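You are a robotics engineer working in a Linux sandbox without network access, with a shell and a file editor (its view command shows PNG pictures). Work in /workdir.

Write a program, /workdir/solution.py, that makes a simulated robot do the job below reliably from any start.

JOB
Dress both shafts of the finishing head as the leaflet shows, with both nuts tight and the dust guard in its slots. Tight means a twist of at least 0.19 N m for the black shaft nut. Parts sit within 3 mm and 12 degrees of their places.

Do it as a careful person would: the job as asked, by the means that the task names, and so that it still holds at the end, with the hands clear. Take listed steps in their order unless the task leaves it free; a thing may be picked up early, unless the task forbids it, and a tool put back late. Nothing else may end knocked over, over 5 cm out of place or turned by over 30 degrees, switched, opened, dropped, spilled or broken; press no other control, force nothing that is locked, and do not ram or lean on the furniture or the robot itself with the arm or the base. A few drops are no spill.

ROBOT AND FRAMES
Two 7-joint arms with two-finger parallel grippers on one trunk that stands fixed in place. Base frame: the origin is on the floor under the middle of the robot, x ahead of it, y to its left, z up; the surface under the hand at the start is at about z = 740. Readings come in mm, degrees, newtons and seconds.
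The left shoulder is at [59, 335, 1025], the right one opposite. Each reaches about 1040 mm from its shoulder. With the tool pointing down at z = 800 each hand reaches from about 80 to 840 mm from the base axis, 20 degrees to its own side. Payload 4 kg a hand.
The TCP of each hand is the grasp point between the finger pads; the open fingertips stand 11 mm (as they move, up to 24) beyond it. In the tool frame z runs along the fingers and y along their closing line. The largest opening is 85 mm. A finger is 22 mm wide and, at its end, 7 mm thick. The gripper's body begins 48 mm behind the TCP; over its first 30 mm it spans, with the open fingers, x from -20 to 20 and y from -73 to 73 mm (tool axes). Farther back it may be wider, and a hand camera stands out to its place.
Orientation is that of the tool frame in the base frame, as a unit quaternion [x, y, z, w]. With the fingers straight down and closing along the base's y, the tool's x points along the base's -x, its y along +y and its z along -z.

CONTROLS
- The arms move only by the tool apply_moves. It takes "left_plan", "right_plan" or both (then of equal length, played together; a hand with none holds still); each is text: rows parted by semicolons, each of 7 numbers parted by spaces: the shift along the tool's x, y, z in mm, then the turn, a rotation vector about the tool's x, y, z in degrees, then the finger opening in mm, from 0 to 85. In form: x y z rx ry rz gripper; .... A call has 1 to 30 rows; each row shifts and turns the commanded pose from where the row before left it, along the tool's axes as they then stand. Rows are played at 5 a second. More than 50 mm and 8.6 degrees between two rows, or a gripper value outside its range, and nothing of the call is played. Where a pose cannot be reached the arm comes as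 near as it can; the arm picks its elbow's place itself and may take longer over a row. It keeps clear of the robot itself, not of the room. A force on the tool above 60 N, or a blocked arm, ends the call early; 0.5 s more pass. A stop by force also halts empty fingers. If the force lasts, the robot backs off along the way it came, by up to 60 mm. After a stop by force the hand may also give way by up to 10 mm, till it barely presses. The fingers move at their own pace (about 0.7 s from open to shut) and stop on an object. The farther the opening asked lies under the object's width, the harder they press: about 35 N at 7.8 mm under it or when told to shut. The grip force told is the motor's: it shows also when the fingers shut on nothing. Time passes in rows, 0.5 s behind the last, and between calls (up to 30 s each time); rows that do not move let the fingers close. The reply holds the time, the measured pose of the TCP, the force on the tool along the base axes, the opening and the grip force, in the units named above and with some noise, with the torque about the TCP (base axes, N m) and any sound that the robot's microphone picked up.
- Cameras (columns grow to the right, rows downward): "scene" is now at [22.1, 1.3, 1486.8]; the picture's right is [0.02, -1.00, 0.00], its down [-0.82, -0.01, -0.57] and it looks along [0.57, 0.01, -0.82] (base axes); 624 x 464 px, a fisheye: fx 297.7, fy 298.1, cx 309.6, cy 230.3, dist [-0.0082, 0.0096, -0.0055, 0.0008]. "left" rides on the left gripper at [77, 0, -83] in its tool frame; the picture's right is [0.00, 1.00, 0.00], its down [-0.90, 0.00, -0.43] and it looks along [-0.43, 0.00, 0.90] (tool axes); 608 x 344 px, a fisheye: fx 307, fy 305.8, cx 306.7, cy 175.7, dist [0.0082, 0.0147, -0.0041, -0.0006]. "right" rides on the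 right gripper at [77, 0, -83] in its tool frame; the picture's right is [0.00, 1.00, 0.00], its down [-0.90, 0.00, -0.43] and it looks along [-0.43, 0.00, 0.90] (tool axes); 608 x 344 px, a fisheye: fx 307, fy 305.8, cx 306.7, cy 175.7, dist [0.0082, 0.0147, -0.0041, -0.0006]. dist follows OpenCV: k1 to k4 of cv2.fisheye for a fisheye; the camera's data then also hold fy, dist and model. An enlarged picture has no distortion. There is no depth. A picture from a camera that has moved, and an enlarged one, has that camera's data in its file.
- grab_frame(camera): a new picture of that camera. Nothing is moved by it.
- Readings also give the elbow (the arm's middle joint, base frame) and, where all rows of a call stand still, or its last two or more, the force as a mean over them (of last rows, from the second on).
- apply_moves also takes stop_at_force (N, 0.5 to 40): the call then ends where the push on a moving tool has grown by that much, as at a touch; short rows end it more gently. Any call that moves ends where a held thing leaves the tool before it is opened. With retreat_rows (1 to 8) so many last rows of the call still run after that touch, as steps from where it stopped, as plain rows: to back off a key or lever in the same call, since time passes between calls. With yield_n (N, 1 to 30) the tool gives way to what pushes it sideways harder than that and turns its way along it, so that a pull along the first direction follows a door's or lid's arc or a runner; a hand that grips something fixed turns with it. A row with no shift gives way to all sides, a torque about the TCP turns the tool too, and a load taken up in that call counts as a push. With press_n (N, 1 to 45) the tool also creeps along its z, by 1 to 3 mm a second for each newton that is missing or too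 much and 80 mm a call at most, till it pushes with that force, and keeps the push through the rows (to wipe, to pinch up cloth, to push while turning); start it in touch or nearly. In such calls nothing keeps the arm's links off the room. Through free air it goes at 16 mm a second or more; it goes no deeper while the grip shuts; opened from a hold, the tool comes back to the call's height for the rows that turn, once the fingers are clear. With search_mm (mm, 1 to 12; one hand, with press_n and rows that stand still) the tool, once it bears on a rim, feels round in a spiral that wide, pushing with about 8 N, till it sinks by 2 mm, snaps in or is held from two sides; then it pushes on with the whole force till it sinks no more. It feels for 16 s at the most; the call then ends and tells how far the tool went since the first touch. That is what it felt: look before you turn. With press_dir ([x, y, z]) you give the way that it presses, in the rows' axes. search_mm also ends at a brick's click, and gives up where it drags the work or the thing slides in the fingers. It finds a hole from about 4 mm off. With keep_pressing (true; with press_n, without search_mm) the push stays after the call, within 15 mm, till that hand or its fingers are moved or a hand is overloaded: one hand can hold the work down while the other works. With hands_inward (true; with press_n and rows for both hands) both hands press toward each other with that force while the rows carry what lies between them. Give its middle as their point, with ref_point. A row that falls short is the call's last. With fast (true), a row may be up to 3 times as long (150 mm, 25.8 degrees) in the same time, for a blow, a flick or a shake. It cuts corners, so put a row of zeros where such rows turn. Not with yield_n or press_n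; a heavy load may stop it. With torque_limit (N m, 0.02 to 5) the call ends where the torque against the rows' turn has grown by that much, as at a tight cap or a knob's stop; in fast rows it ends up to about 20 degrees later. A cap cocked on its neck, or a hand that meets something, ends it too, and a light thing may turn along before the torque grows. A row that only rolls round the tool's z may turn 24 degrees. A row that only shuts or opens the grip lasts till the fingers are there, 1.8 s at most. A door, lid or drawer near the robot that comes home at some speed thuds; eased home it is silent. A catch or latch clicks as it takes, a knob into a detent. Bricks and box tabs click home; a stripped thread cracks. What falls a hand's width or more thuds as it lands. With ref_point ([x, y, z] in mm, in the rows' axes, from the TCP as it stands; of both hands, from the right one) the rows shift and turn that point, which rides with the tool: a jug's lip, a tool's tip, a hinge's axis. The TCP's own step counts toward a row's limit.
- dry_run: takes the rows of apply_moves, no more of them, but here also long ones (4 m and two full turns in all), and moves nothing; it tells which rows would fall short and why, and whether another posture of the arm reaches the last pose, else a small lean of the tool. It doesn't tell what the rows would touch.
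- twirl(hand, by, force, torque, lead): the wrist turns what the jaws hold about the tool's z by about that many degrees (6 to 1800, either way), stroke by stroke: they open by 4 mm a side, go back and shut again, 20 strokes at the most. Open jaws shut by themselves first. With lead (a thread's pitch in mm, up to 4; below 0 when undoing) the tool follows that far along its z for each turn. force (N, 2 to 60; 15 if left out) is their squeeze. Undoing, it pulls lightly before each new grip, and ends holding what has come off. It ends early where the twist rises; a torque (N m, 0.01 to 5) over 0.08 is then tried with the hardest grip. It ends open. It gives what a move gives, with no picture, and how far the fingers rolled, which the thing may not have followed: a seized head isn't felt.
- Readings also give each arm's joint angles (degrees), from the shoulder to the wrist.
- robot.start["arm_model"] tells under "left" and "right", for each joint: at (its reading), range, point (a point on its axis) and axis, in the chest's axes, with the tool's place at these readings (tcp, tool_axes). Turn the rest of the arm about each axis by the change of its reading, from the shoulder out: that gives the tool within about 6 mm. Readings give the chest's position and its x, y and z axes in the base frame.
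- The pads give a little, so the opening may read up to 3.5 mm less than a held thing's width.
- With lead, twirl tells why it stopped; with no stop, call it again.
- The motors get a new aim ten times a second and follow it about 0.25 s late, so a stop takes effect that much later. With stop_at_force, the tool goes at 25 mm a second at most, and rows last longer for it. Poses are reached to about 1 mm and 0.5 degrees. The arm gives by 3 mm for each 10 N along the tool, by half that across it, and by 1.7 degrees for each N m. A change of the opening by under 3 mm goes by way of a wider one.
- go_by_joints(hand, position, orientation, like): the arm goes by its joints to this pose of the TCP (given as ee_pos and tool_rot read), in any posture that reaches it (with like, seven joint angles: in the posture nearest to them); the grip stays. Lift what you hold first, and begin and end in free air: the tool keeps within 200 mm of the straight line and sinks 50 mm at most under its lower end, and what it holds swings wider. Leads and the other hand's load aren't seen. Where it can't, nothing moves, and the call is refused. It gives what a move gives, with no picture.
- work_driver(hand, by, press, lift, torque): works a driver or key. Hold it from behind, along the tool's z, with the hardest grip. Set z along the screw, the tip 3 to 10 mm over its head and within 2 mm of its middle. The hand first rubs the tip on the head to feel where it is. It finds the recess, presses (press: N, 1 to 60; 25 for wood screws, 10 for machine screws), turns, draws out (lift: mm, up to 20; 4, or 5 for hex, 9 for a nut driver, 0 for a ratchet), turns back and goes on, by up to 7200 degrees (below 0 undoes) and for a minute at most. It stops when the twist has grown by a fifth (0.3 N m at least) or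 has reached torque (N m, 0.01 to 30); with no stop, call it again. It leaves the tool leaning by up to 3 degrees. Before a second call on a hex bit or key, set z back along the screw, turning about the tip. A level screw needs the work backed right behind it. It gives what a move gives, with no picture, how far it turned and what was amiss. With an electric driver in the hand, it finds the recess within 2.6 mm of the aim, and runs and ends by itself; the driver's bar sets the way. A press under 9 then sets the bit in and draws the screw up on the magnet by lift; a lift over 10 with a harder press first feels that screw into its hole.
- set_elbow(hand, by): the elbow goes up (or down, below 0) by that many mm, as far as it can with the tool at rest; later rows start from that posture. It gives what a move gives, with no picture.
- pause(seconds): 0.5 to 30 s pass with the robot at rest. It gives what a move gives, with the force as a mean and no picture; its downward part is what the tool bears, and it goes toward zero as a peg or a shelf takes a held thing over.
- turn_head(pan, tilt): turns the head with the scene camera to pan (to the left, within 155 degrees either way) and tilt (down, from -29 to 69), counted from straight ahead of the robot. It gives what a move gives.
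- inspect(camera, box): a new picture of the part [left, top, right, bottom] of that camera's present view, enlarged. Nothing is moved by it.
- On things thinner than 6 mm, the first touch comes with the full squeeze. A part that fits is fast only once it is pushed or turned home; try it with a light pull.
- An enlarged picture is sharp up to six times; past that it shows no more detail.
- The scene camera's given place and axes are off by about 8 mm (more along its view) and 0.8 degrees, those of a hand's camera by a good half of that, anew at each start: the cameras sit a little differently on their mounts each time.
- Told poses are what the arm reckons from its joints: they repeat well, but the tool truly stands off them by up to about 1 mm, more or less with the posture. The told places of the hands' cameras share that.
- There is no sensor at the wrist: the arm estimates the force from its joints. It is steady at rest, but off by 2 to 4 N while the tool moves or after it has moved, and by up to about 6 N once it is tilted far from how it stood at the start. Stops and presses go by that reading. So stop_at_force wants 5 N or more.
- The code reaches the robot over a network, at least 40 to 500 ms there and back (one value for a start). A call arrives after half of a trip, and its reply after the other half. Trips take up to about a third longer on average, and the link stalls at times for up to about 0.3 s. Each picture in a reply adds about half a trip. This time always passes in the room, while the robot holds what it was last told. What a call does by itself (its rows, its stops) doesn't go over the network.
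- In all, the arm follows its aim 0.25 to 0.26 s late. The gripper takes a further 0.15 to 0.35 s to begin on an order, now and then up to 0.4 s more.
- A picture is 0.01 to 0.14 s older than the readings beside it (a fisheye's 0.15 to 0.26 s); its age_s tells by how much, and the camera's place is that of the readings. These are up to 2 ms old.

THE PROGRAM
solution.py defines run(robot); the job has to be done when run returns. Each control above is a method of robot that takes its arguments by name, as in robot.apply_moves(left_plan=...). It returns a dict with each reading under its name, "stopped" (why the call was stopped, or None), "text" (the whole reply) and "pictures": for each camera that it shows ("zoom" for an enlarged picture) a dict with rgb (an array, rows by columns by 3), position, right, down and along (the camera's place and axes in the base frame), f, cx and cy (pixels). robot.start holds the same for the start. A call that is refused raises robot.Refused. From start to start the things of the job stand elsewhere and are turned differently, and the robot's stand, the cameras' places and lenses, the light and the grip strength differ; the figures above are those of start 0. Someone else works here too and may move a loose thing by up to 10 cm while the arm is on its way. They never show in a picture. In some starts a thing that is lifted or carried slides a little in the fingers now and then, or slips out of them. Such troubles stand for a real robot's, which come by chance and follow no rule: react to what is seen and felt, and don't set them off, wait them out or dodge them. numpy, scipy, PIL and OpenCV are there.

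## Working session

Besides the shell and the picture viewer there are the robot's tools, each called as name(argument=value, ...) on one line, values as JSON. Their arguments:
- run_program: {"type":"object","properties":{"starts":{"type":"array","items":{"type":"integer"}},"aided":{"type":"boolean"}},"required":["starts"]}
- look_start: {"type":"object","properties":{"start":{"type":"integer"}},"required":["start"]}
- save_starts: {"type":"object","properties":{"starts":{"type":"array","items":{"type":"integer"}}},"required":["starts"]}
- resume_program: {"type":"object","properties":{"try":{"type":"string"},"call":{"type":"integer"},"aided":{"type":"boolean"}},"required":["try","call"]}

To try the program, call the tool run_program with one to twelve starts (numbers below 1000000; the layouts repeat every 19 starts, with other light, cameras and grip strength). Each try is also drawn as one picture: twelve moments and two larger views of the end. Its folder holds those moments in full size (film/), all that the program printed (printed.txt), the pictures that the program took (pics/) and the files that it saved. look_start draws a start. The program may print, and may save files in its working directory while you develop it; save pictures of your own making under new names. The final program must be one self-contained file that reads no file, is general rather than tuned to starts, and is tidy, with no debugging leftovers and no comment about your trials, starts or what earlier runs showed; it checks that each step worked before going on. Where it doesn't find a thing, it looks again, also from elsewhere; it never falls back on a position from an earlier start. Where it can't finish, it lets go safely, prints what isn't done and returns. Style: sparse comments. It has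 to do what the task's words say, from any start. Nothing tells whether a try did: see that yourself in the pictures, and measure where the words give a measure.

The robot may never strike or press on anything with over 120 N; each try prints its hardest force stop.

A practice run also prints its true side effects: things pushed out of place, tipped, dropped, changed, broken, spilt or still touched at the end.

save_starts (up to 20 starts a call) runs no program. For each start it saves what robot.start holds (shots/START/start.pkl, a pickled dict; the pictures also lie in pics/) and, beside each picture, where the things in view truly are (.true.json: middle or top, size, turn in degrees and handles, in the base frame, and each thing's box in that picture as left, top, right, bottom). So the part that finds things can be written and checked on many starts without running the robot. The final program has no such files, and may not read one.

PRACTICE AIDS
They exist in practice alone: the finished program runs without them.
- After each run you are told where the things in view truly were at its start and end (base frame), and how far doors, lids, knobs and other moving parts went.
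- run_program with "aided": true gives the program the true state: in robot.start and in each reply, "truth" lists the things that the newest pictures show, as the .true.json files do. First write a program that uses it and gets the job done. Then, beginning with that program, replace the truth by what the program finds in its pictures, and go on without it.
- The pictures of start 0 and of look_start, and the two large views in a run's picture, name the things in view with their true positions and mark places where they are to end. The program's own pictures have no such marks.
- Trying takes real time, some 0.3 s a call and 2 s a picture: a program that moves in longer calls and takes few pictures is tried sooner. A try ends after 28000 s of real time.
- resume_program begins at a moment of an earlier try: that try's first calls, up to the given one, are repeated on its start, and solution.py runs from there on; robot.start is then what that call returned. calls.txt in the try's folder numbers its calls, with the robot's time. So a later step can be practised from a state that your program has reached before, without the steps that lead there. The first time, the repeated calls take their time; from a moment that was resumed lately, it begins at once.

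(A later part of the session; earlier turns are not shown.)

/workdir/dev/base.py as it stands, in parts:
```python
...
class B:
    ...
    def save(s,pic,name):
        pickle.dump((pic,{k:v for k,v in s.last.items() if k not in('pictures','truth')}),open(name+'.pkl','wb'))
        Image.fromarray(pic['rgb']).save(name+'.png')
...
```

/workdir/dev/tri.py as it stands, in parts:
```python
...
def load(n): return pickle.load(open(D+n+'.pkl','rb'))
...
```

View /tmp/a.png

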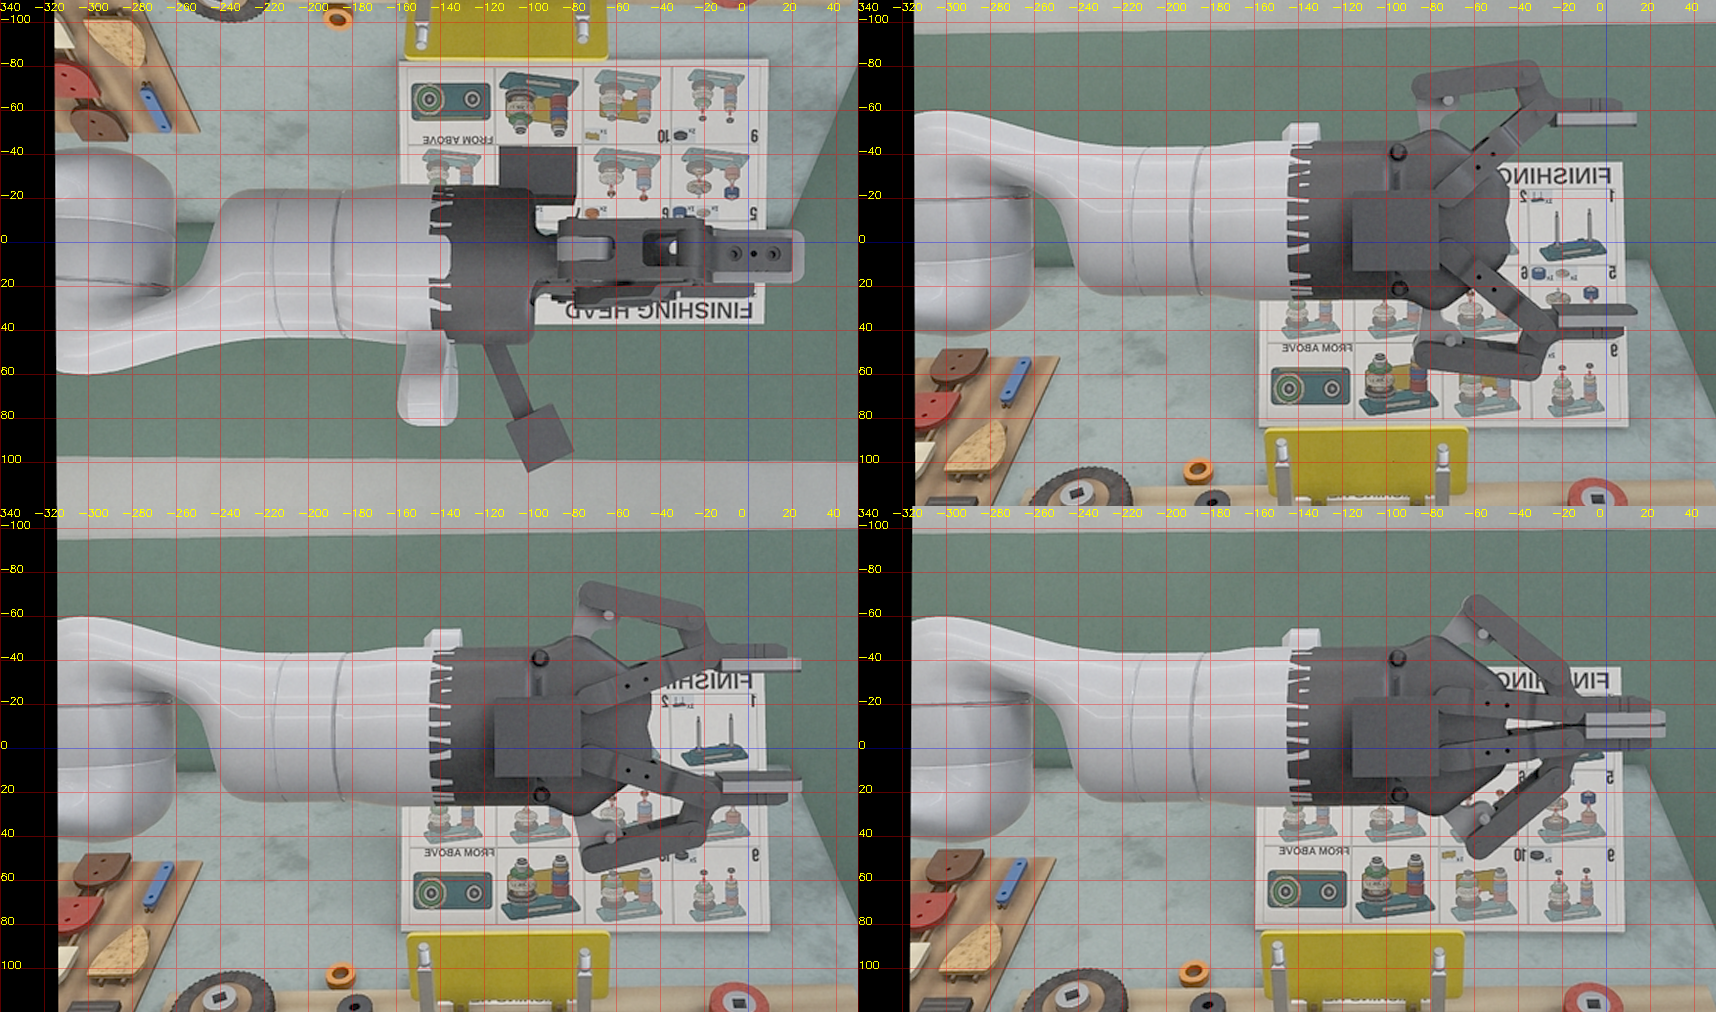

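```bash
mkdir -p /workdir/src; cd /workdir/src; cat > a_geom.py <<'E'
"""Dress both shafts of the finishing head, tighten the nuts and fit the dust guard."""
from dataclasses import dataclass, field

import cv2
import numpy as np
from scipy.spatial.transform import Rotation

UP = np.array([0.0, 0.0, 1.0])
SIDES = {'left': 1, 'right': -1}


# ---------------------------------------------------------------- geometry (mm, degrees)

def unit(v):
    return v / np.maximum(np.linalg.norm(v, axis=-1, keepdims=True), 1e-12)


def rot(vector):
    return cv2.Rodrigues(np.radians(np.asarray(vector, float)))[0]


def rotvec(matrix):
    return Rotation.from_matrix(matrix).as_rotvec(degrees=True)


def wrap(angle, period=360):
    return (angle + period / 2) % period - period / 2


def angle_between(a, b):
    return np.degrees(np.arccos(np.clip(unit(a) @ unit(b), -1, 1)))


def bearing(v):
    return np.degrees(np.arctan2(v[1], v[0]))


def tipping(axis):
    """The least rotation that takes the vertical to this axis."""
    hinge = np.cross(UP, axis)
    if np.linalg.norm(hinge) < 1e-9:
        hinge = np.array([1.0, 0, 0])
    return rot(unit(hinge) * angle_between(UP, axis))


def attitude(heading, lean):
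    """Tool axes with the camera toward heading and the fingers leaning that way too."""
    return rot([0, 0, heading]) @ rot([0, -lean, 0]) @ np.diag([1.0, -1, -1])


class Pose:
    def __init__(self, p=(0, 0, 0), axes=None):
        self.p = np.array(p, float)
        self.axes = np.eye(3) if axes is None else axes

    def __matmul__(self, other):
        return Pose(self.out(other.p), self.axes @ other.axes)

    def inv(self):
        return Pose(-self.p @ self.axes, self.axes.T)

    def out(self, points):
        return np.asarray(points, float) @ self.axes.T + self.p

    def into(self, points):
        return (np.asarray(points, float) - self.p) @ self.axes

    def shifted(self, by):
        return Pose(self.p + by, self.axes)

    def toward(self, other, share):
        turn = rot(share * rotvec(self.axes.T @ other.axes))
        return Pose(self.p + share * (other.p - self.p), self.axes @ turn)

    def gap(self, other):
        return np.linalg.norm(self.p - other.p), np.linalg.norm(rotvec(self.axes.T @ other.axes))

    @property
    def z(self):
        return self.axes[:, 2]


def circle(radius, z, count, x=0.0, y=0.0):
    """Edge samples: rows of point and tangent."""
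    a = (np.arange(count) + 0.3) * 2 * np.pi / count
    c, s = np.cos(a), np.sin(a)
    return np.c_[x + radius * c, y + radius * s, z + 0 * a, -s, c, 0 * a]


def segment(a, b, count):
    a, b = np.array(a, float), np.array(b, float)
    share = 0.08 + 0.84 * (np.arange(count) + 0.5) / count
    return np.c_[a + share[:, None] * (b - a), np.tile(unit(b - a), (count, 1))]


def rectangle(x, y, z, half_x, half_y, count):
    corners = [(x + i * half_x, y + j * half_y, z) for i, j in ((1, 1), (-1, 1), (-1, -1), (1, -1))]
    return np.vstack([segment(corners[k - 1], corners[k], count) for k in range(4)])


def grid(xs, ys, zs):
    return np.stack(np.meshgrid(xs, ys, zs), -1).reshape(-1, 3).astype(float)


def box_distance(points, low, high):
    d = np.maximum(np.asarray(low) - points, points - np.asarray(high))
    return np.linalg.norm(np.maximum(d, 0), axis=-1) + np.minimum(d.max(-1), 0)


def cylinder_distance(points, radius, low, high):
    a = np.hypot(points[..., 0], points[..., 1]) - radius
    b = np.maximum(low - points[..., 2], points[..., 2] - high)
    return np.hypot(np.maximum(a, 0), np.maximum(b, 0)) + np.minimum(np.maximum(a, b), 0)
E
cat > b_models.py <<'E'


# ---------------------------------------------------------------- shapes of the kit

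RAY_STEPS = np.array([0.7, 1.5, 3, 5, 8, 12, 17, 23, 30, 40])


@dataclass(eq=False)
class Kind:
    """A part turned about its z axis; its origin is the middle of its underside."""
    name: str
    colour: str
    profile: list                   # (radius, z) up the outside
    bore: float = 0                 # radius of a round hole; 0 for the square one
    marks: list = field(default_factory=list)
    rough: float = 0                # unevenness of the rim
    hub: bool = False               # gripped by a raised hub
    reversible: bool = True

    def __post_init__(self):
        self.radii, self.levels = np.array(self.profile, float).T
        self.radius, self.height = self.radii.max(), self.levels[-1]
        self.grip_radius = self.radii[-1] if self.hub else self.radius
        self.grip_floor = self.levels[-2] if self.hub else 0.0
        self.middle = np.array([0, 0, self.height / 2])
        rings = [(r, z, self.rough if r > self.radius - 4 else 0) for r, z in self.profile]
        rings += [(r, z, 0) for r, z in self.marks]
        if self.bore:
            rings += [(self.bore + 0.8, z, 0) for z in (0, self.height)]
            rings += [(self.bore, z, 0) for z in (0.8, self.height - 0.8)]
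        edges = [(circle(r, z, 24 if r < 12 else 40), rough) for r, z, rough in rings]
        self.edges = np.vstack([np.c_[e, np.full(len(e), rough)] for e, rough in edges])
        square = np.vstack([rectangle(0, 0, z, 6.5, 6.5, 10) for z in (0, self.height)])
        self.square = np.c_[square, np.zeros(len(square))]

    def solid(self, points):
        r, z = np.hypot(points[..., 0], points[..., 1]), points[..., 2]
        if self.bore:
            wall = r > self.bore + 0.9 * (abs(z - self.height / 2) > self.height / 2 - 0.8) + 0.1
        else:
            wall = abs(points[..., :2]).max(-1) > 6.6
        outer = np.interp(z, self.levels + 1e-3 * np.arange(len(self.levels)), self.radii)
        return wall & (r < outer - 0.1) & (z > 0.1) & (z < self.height - 0.1)

    def outline(self, eye, square=True):
        """Edge samples seen from eye: point, tangent, unevenness."""
        edges = [self.edges]
        if square and not self.bore:
            edges.append(self.square)
        reach = np.hypot(*eye[:2])
        if reach > 2 * self.radius:
            low, high = self.levels[self.radii == self.radius][[0, -1]]
            for sign in (1, -1):
                turn = rot([0, 0, bearing(eye) + sign * np.degrees(np.arccos(self.radius / reach))])
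                side = segment(turn @ [self.radius, 0, low], turn @ [self.radius, 0, high], 5)
                edges.append(np.c_[side, np.full(5, self.rough)])
        edges = np.vstack(edges)
        rays = edges[:, None, :3] + RAY_STEPS[:, None] * unit(eye - edges[:, :3])[:, None]
        return edges[~self.solid(rays).any(1)]

    def distance(self, points):
        if not self.hub:
            return cylinder_distance(points, self.radius, 0, self.height)
        return np.minimum(cylinder_distance(points, self.radius, 0, self.grip_floor),
                          cylinder_distance(points, self.grip_radius, 0, self.height))


def puck(radius, height, chamfer):
    return [(radius - chamfer, 0), (radius, chamfer), (radius, height - chamfer), (radius - chamfer, height)]


def wheel(name, colour, radius, thickness, marks=(), rough=0.0):
    profile = puck(radius, thickness, 3) + [(16, thickness), (16, thickness + 12)]
    return Kind(name, colour, profile, marks=[(16, 0), *marks], rough=rough, hub=True, reversible=False)


FLANGE = Kind('steel flange', 'steel', puck(24, 9, 0.9), bore=9.1)
SPACER = Kind('orange spacer', 'orange', puck(16, 12, 0.8), bore=9)
RED = Kind('red scouring drum', 'red', puck(29, 32, 1), marks=[(16, 0), (16, 32)])
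BLUE = Kind('blue scouring drum', 'blue', puck(29, 32, 1), marks=[(16, 0), (16, 32)])
BRASS = Kind('brass edge burnisher', 'brass', puck(27, 18, 1), marks=[(16, 0), (16, 18)])
BRISTLE = wheel('black bristle wheel', 'dark', 51, 20, [(30, 0), (30, 20.8)], 1.0)
MOP = wheel('white cloth mop', 'cream', 47, 18, [(r, z) for r in (24, 32, 40) for z in (0, 18)], 1.0)
FELT = wheel('green felt wheel', 'green', 40, 16)
NUT = Kind('black shaft nut', 'dark', [(12, 0), (12, 4), (17.6, 4), (17.6, 15.2), (17, 16)], bore=5.2,
           rough=0.4, reversible=False)

# The leaflet's steps 2 to 9: what goes on the left (scour) and the right (polish) shaft.
STEPS = [(FLANGE, FLANGE), (RED, BRISTLE), (SPACER, SPACER), (BLUE, MOP),
         (SPACER, SPACER), (BRASS, FELT), (FLANGE, FLANGE), (NUT, NUT)]
KIT = [kind for step in STEPS for kind in step]

# The head's frame: on the board midway between the shafts, x toward the guard.
SHAFT_Y, COLLAR_Z = 68, 38
SQUARE_TOP = {'left': 158, 'right': 166}
STUD = 21.3
SLOT_X, SLOT_Y, SLOT_Z = 59, 50, 26
BOARD_THICKNESS = 14


def head_outline(eye):
    edges, blockers = [], []
    for side, sign in SIDES.items():
        y, top = sign * SHAFT_Y, SQUARE_TOP[side]
        edges += [circle(20, COLLAR_Z, 40, y=y), circle(4, top + STUD, 20, y=y),
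                  rectangle(0, y, top, 6, 6, 4),
                  rectangle(SLOT_X, sign * SLOT_Y, SLOT_Z, 6.6, 12.1, 5),
                  rectangle(SLOT_X, sign * SLOT_Y, SLOT_Z, 2.4, 8.2, 5)]
        edges += [segment((i, y + j, COLLAR_Z), (i, y + j, top), 10) for i in (-6, 6) for j in (-6, 6)]
        blockers += [((-5.8, y - 5.8, 0), (5.8, y + 5.8, top - 0.1)),
                     ((-4.5, y - 4.5, 0), (4.5, y + 4.5, top + STUD - 1))]
    edges = np.vstack(edges)
    rays = edges[:, None, :3] + np.arange(2, 170, 4)[:, None] * unit(eye - edges[:, :3])[:, None]
    hidden = np.any([(box_distance(rays, *box) < 0).any(1) for box in blockers], axis=0)
    return np.c_[edges, np.zeros(len(edges))][~hidden]


# ---------------------------------------------------------------- shape of the hand

CAMERA = Pose([77, 0, -83], rot([0, -25.45, 0]) @ rot([0, 0, 90]))
PAD_HALF = 11


def finger_tip(opening):
    """How far the fingertips stand beyond the TCP."""
    return np.sqrt(57.5 ** 2 - (opening / 2 - 5.5) ** 2) - 33


def finger_corners(opening, sign):
    tip = finger_tip(opening)
    pad = grid([-12, 12], sign * (opening / 2 + np.array([-0.5, 8])), [tip + 1, tip - 38])
    link = grid([-14, 14], sign * (opening / 2 + np.array([0, 30])), [tip - 38, tip - 50])
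    return np.vstack([pad, link])
E
cat > c_fit.py <<'E'


# ---------------------------------------------------------------- fitting shapes to pictures

class View:
    """A picture with its camera. mount is the estimated error of the camera's told pose."""

    def __init__(self, picture, mount=None, opening=None):
        self.picture, self.rgb = picture, picture['rgb']
        axes = np.column_stack([picture['right'], picture['down'], picture['along']])
        self.told = Pose(picture['position'], Rotation.from_matrix(axes).as_matrix())
        self.mount = Pose() if mount is None else mount
        self.f = picture['f']
        self.tone = cv2.GaussianBlur(np.log(self.rgb.astype(np.float32) + 30), (0, 0), 0.9)
        self.open = np.zeros(self.rgb.shape[:2], np.uint8)
        self.open[3:-3, 3:-3] = 1
        if opening is not None:
            tool = self.told @ CAMERA.inv()
            for sign in (1, -1):
                corners = self.project(tool.out(finger_corners(opening, sign)))
                cv2.fillConvexPoly(self.open, cv2.convexHull(corners.astype(np.int32)), 0)

    @property
    def camera(self):
        return self.told @ self.mount

    def project(self, points):
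        return project(self.picture, self.camera.into(points))

    def shows(self, pixels):
        at = np.clip(np.round(pixels).astype(int), 0, np.array(self.open.shape[::-1]) - 1)
        return self.open[at[..., 1], at[..., 0]] > 0

    def scale(self, point):
        return self.f / self.camera.into(point)[2]

    def sample(self, image, pixels):
        at = pixels.astype(np.float32)
        return cv2.remap(image, at[..., 0], at[..., 1], cv2.INTER_LINEAR, borderMode=cv2.BORDER_REPLICATE)

    def trace(self, outline, pose):
        """The samples of an outline that are in sight: points, pixels, normals, unevenness."""
        edges = outline(pose.into(self.camera.p))
        points = pose.out(edges[:, :3])
        pixels = self.project(points)
        along = unit(self.project(points + 0.01 * edges[:, 3:6] @ pose.axes.T) - pixels)
        keep = self.shows(pixels)
        return points[keep], pixels[keep], np.c_[along[:, 1], -along[:, 0]][keep], edges[keep, 6]

    def nearest_edges(self, pixels, normals, spread):
        """Offset along each normal to the likeliest edge, and that edge's strength (0 to 1)."""
        steps = np.arange(-np.ceil(2 * spread.max()) - 2, np.ceil(2 * spread.max()) + 2.1, 0.5)
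        line = pixels[:, None] + steps[None, :, None] * normals[:, None]
        aside = 1.5 * normals[:, None, ::-1] * [1, -1]
        tone = sum(self.sample(self.tone, line + k * aside) for k in (-1, 0, 1)) / 3
        slope = np.linalg.norm(tone[:, 2:] - tone[:, :-2], axis=2)
        before, here, after = slope[:, :-2], slope[:, 1:-1], slope[:, 2:]
        strength = np.where((here > before) & (here >= after), here ** 2 / (here ** 2 + 0.05 ** 2), 0)
        steps = steps[2:-2]
        best = np.arange(len(pixels)), (strength * np.exp(-0.5 * (steps / spread[:, None]) ** 2)).argmax(1)
        bend = np.minimum(before[best] - 2 * here[best] + after[best], -1e-9)
        return steps[best[1]] + np.clip(0.25 * (before[best] - after[best]) / bend, -0.5, 0.5), strength[best]

    def responses(self, shrink):
        """Edge strength across eight directions in a shrunken picture."""
        small = cv2.resize(self.tone, None, fx=shrink, fy=shrink, interpolation=cv2.INTER_AREA)
        small = cv2.GaussianBlur(small, (0, 0), 0.6)
        gx, gy = cv2.Sobel(small, -1, 1, 0) / 8, cv2.Sobel(small, -1, 0, 1) / 8
        slopes = [np.linalg.norm(gx * np.cos(a) + gy * np.sin(a), axis=2) for a in np.arange(8) * np.pi / 8]
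        maps = [np.maximum(slopes[k] - 1.3 * slopes[k - 4], 0) for k in range(8)]
        return [cv2.GaussianBlur(m / (m + 0.05), (0, 0), 0.8).astype(np.float32) for m in maps]


def project(picture, local):
    x, y, z = np.moveaxis(local, -1, 0)
    if 'dist' not in picture:
        gain = 1 / np.maximum(z, 1e-3)
    else:
        r = np.maximum(np.hypot(x, y), 1e-9)
        t = np.arctan2(r, z)
        gain = t * np.polyval([*picture['dist'][::-1], 1], t * t) / r
    return np.stack([picture['cx'] + picture['f'] * x * gain,
                     picture['cy'] + picture.get('fy', picture['f']) * y * gain], -1)


def match(view, outline, poses, radius, density=2.0):
    """Slide each pose's outline up to radius mm across the picture; best (score, pose) first."""
    shrink = min(1.0, density / view.scale(poses[0].p))
    reach = int(radius * view.scale(poses[0].p) * shrink) + 1
    maps = [np.pad(m, reach) for m in view.responses(shrink)]
    found = []
    for pose in poses:
        points, pixels, normals, _ = view.trace(outline, pose)
        if len(pixels) < 20:
            continue
        bins = np.round(np.arctan2(normals[:, 1], normals[:, 0]) * 8 / np.pi).astype(int) % 8
        total = np.zeros((2 * reach + 1,) * 2, np.float32)
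        for (u, v), k in zip(np.round((pixels + 0.5) * shrink - 0.5).astype(int), bins):
            patch = maps[k][v:v + 2 * reach + 1, u:u + 2 * reach + 1]
            if patch.shape == total.shape:
                total += patch
        v, u = np.unravel_index(total.argmax(), total.shape)
        middle, camera = points.mean(0), view.camera
        ray = middle - camera.p + camera.axes[:, :2] @ [u - reach, v - reach] / shrink / view.scale(middle)
        moved = camera.p + ray * (middle[2] - camera.p[2]) / ray[2] - middle
        found.append((total[v, u] / len(pixels), pose.shifted(moved)))
    return sorted(found, key=lambda item: -item[0])


def refine(views, outline, pose, spreads, slack=(5, 5, 5, 20, 20, 20), mount_slack=None):
    """Pull a pose (and the camera's mount) onto the pictures' edges, searching spreads mm far.

    slack is how far the pose may stray, in mm and degrees along the base axes."""
    size = 6 if mount_slack is None else 12
    prior = 1 / np.r_[slack, () if mount_slack is None else mount_slack] ** 2
    moved = np.zeros(size)
    for spread in spreads:
        rows, offsets, widths, strengths = [], [], [], []
        for view in views:
            points, pixels, normals, rough = view.trace(outline, pose)
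            if len(points) == 0:
                continue
            camera = view.camera
            local, scale = camera.into(points), view.scale(points.mean(0))
            width = np.maximum(np.hypot(spread, rough) * scale, 1.0)
            offset, strength = view.nearest_edges(pixels, normals, width)
            pull = np.c_[normals, -(normals * local[:, :2]).sum(1) / local[:, 2]] * view.f / local[:, 2:]
            world = pull @ camera.axes.T
            rows.append(np.c_[world, np.radians(np.cross(points - pose.p, world)),
                              -pull, -np.radians(np.cross(local, pull))][:, :size])
            offsets.append(offset), widths.append(width), strengths.append(strength)
        if not rows:
            break
        rows, offsets, widths, strengths = map(np.concatenate, (rows, offsets, widths, strengths))
        step = np.zeros(size)
        for _ in range(4):
            miss = (offsets - rows @ step) / widths
            weight = strengths / widths ** 2 / (1 + 2 * miss ** 2) ** 2
            step = np.linalg.solve((rows.T * weight) @ rows + np.diag(prior),
                                   (rows.T * weight) @ offsets - prior * moved)
        moved += step
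        pose = Pose(pose.p + step[:3], rot(step[3:6]) @ pose.axes)
        if mount_slack is not None:
            mount = views[0].mount @ Pose(step[6:9], rot(step[9:]))
            for view in views:
                view.mount = mount
    return pose


def support(view, outline, pose):
    """The share of an outline that the picture bears out."""
    points, pixels, normals, rough = view.trace(outline, pose)
    if len(points) < 20:
        return 0.0
    width = np.maximum(np.hypot(0.25, rough) * view.scale(points.mean(0)), 1.0)
    offset, strength = view.nearest_edges(pixels, normals, width)
    return float(np.mean(strength * np.exp(-0.5 * (offset / width) ** 2)))


COARSE = (1.5, 1.2, 0.9, 0.7, 0.5, 0.4)
FINE = (0.5, 0.4, 0.3, 0.25, 0.2)


def settle(views, kind, pose, slack=(5, 5, 5, 20, 20, 20)):
    """Refine a part's pose, including the turn of its square hole."""
    pose = refine(views, lambda eye: kind.outline(eye, square=False), pose, COARSE, slack)
    if not kind.bore:
        face = kind.square[40:] if pose.into(views[-1].camera.p)[2] > 0 else kind.square[:40]
        turns = [pose @ Pose(axes=rot([0, 0, a])) for a in range(-45, 45, 3)]
        pose = max(turns, key=lambda p: sum(support(view, lambda eye: face, p) for view in views))
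    pose = refine(views, kind.outline, pose, FINE, slack)
    return min(support(view, kind.outline, pose) for view in views), pose


def locate(view, kind, middle, radius, axes):
    """Find a part within radius of middle, its axis near one of axes; returns (support, pose)."""
    guesses = [Pose(middle, tipping(axis)) @ Pose(-kind.middle) for axis in axes]
    found = match(view, lambda eye: kind.outline(eye, square=False), guesses, radius)
    fits = [settle([view], kind, pose, (8, 8, 8, 20, 20, 20)) for _, pose in found[:6]]
    return max(fits, key=lambda item: item[0], default=(0.0, None))


def cone(tilts):
    """Directions at these angles from the vertical, about 15 degrees apart."""
    return [rot([0, 0, a]) @ rot([0, tilt, 0]) @ UP for tilt in tilts
            for a in np.linspace(0, 360, max(1, round(22 * np.sin(np.radians(tilt)))), endpoint=False)]
E
cd ../dev; cat > lib.py <<'E'
import glob,pickle,time,sys
from PIL import Image
for _f in sorted(glob.glob('/workdir/src/[a-z]_*.py')): exec(compile(open(_f).read(),_f,'exec'))
np.set_printoptions(precision=2,suppress=True,linewidth=160)
def overlay(v,outline,pose,col=(255,0,255),im=None):
    im=v.rgb.copy() if im is None else im
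    for u in v.trace(outline,pose)[1]: cv2.circle(im,tuple(np.round(u*8).astype(int)),9,col,-1,cv2.LINE_AA,3)
    return im
def sheet(ims,cols,size,out='/tmp/a.png'):
    ims=[cv2.resize(i,(size,int(size*i.shape[0]/i.shape[1])),interpolation=cv2.INTER_AREA) for i in ims]
    h=max(i.shape[0] for i in ims); c=np.zeros((h*((len(ims)+cols-1)//cols),cols*size,3),np.uint8)
    for k,i in enumerate(ims): c[k//cols*h:k//cols*h+i.shape[0],k%cols*size:(k%cols+1)*size]=i
    Image.fromarray(c).save(out)
def label(im,t):
    cv2.putText(im,t,(5,28),0,0.9,(0,0,0),4); cv2.putText(im,t,(5,28),0,0.9,(255,255,0),2); return im
E
cat > t1.py <<'E'
from lib import *
D='/workdir/runs/005_start3/'
def L(n,m=None): return View(pickle.load(open(D+n+'.pkl','rb'))[0],m,85)
pic,r=pickle.load(open(D+'h0.pkl','rb')); t=Pose(r['right_ee_pos'],Rotation.from_quat(r['right_tool_rot']).as_matrix()); c=t.inv()@View(pic).told; print(c.p,rotvec(c.axes.T@CAMERA.axes))
vs=[L(n) for n in['h2','h4','g0','g1','g3']]
t=time.time()
f=match(vs[0],head_outline,[Pose([525,-20,754],rot([0,0,a])) for a in range(-6,7,2)],30,1.0); print([(round(float(s),2),p.p) for s,p in f])
head=refine(vs,head_outline,f[0][1],(4,4,3,3,2,2,1.5,1,.7,.5,.4,.3),(20,20,10,.01,.01,5),(5,5,5,.6,.6,.6))
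print(head.p,rotvec(head.axes),vs[0].mount.p,rotvec(vs[0].mount.axes),[support(v,head_outline,head) for v in vs],time.time()-t)
mount=vs[0].mount
S={'blackwheel':(BRISTLE,[606,-326]),'greenwheel':(FELT,[419,-249]),'whitemop':(MOP,[350,-379]),'orangespacer':(SPACER,[417,151]),'reddrum':(RED,[527,301]),'brassburnisher':(BRASS,[509,206]),'steelflange':(FLANGE,[339,34]),'blacknut':(NUT,[332,209]),'bluedrum':(BLUE,[336,296])}
ims=[]
for i,(n,(k,c)) in enumerate(S.items()):
    for j in range(3):
        v=L(f'p_{n}{j}',mount if i<4 else None); t=time.time()
        s,p=locate(v,k,np.array([c[0]+6,c[1]-5,749+k.height/2]),25,cone([0,15,30,45]))
        print(n,j,round(s,2),p.out(k.middle),round(angle_between(p.z,UP),1),round(bearing(p.z)),round(wrap(bearing(p.axes[:,0]),90),1),round(time.time()-t,1))
        if j: ims.append(label(overlay(v,k.outline,p),'%.2f'%s))
sheet(ims,6,320)
E
python3 t1.py
```

```text
[ 76.44   0.32 -82.35] [-0.03  0.03 -0.06]
[(0.36, array([514.78, -27.38, 754.  ])), (0.34, array([513.99, -28.18, 754.  ])), (0.32, array([516.37, -25.7 , 754.  ])), (0.31, array([513.22, -29.82, 754.  ])), (0.3, array([518.74, -24.07, 754.  ])), (0.29, array([519.  , -35.74, 754.  ])), (0.29, array([520.34, -25.77, 754.  ]))]
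[515.57 -29.5  754.26] [0.   0.   0.11] [ 2.69  3.06 -4.14] [ 0.29 -0.16 -0.24] [0.8149935061506379, 0.8449667649309263, 0.7923956272411521, 0.791909537056968, 0.7348240471657278] 0.81876540184021
blackwheel 0 0.85 [ 606.78 -325.2   768.56] 0.0 -60 0.5 0.5
blackwheel 1 0.84 [ 607.09 -325.55  768.39] 0.3 -173 0.4 0.4
blackwheel 2 0.83 [ 607.12 -325.94  768.11] 0.3 137 0.7 0.5
greenwheel 0 0.84 [ 419.65 -248.22  766.64] 0.0 -30 -44.2 0.4
greenwheel 1 0.88 [ 419.86 -248.58  766.54] 0.1 165 -44.1 0.4
greenwheel 2 0.86 [ 419.75 -248.88  766.29] 0.2 121 -44.5 0.4
whitemop 0 0.67 [ 350.52 -377.89  766.8 ] 16.9 -176 -10.7 0.5
whitemop 1 0.69 [ 349.44 -378.55  768.13] 15.5 177 -10.3 0.5
whitemop 2 0.69 [ 349.34 -378.3   768.24] 15.3 -179 -9.8 0.6
orangespacer 0 0.87 [417.6  151.68 758.31] 0.1 -94 -0.0 0.3
orangespacer 1 0.82 [417.62 151.66 758.53] 0.1 -7 -0.0 0.2
orangespacer 2 0.83 [417.75 151.19 758.5 ] 0.1 -48 -0.0 0.3
reddrum 0 0.88 [526.49 295.74 781.41] 0.3 134 -34.7 0.3
reddrum 1 0.88 [520.71 296.02 778.09] 0.3 165 -34.7 0.4
reddrum 2 0.88 [529.11 291.96 778.24] 0.2 -136 -33.2 0.4
brassburnisher 0 0.9 [508.58 200.91 774.41] 0.4 157 -7.0 0.3
brassburnisher 1 0.84 [502.56 200.93 771.35] 0.3 161 -7.0 0.3
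brassburnisher 2 0.86 [510.79 196.74 771.24] 0.3 -160 -7.0 0.4
steelflange 0 0.75 [338.86  28.73 764.23] 21.6 -179 -3.8 0.2
steelflange 1 0.82 [332.74  28.76 760.73] 20.4 -180 -1.2 0.3
steelflange 2 0.78 [340.97  24.47 760.9 ] 20.9 180 -2.2 0.2
blacknut 0 0.8 [331.31 203.75 761.62] 2.3 165 0.0 0.2
blacknut 1 0.8 [324.81 203.89 759.21] 0.4 62 -0.1 0.2
blacknut 2 0.82 [332.89 198.18 758.14] 0.5 106 -0.0 0.2
bluedrum 0 0.85 [335.66 290.94 775.59] 19.3 180 44.2 0.4
bluedrum 1 0.86 [330.97 291.15 773.71] 19.5 180 44.1 0.4
bluedrum 2 0.89 [338.32 286.8  772.77] 19.4 -180 43.9 0.3
```

View /tmp/a.png

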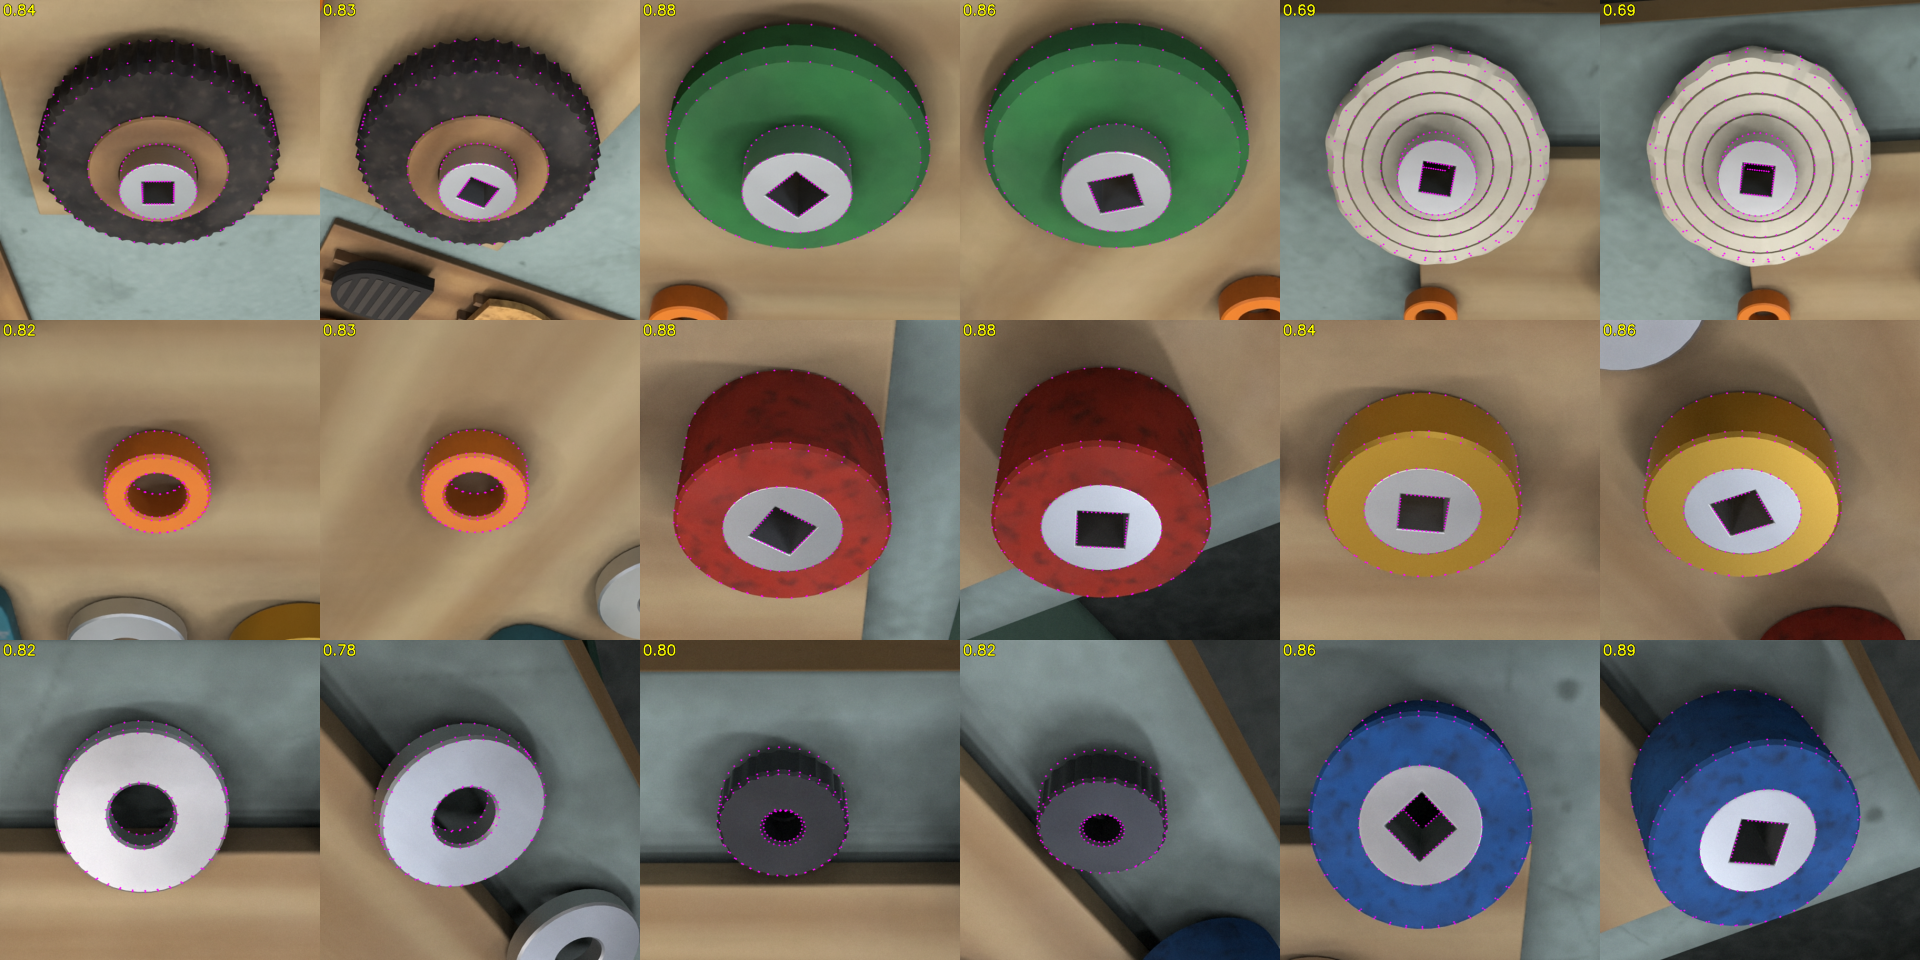

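```bash
cd /workdir/dev; sed -i "s/^SHAFT_Y, COLLAR_Z = 68, 38/SHAFT_Y, COLLAR_Z = 68, 40/; s/{'left': 158, 'right': 166}/{'left': 160, 'right': 168}/; s/SLOT_Z = 59, 50, 26/SLOT_Z = 59, 50, 28/" ../src/b_models.py
cat > t2.py <<'E'
from lib import *
import json
ims=[]
for s in range(19):
    st=pickle.load(open(f'../shots/{s}/start.pkl','rb')); v=View(st['pictures']['scene'])
    g=[t for t in json.load(open(f'../shots/{s}/pics/000_scene.true.json'))['things'] if 'guard' in t['name']][0]['centre']
    S=0.38
    Y,X=np.meshgrid(np.arange(500,-750,-1/S),np.arange(620,-280,-1/S))
    im=v.sample(v.rgb,v.project(np.stack([X+g[0]-107,Y+g[1],0*X+754],-1)))
    for x in range(-200,500,100): cv2.line(im,(0,int((620-x)*S)),(8,int((620-x)*S)),(255,0,0))
    cv2.rectangle(im,(int((500-370)*S),int((620-145)*S)),(int((500+345)*S),int((620+160)*S)),(255,0,255),1)
    ims.append(label(im,str(s)))
sheet(ims,4,475)
E
python3 t2.py
```

```text
(no output)
```

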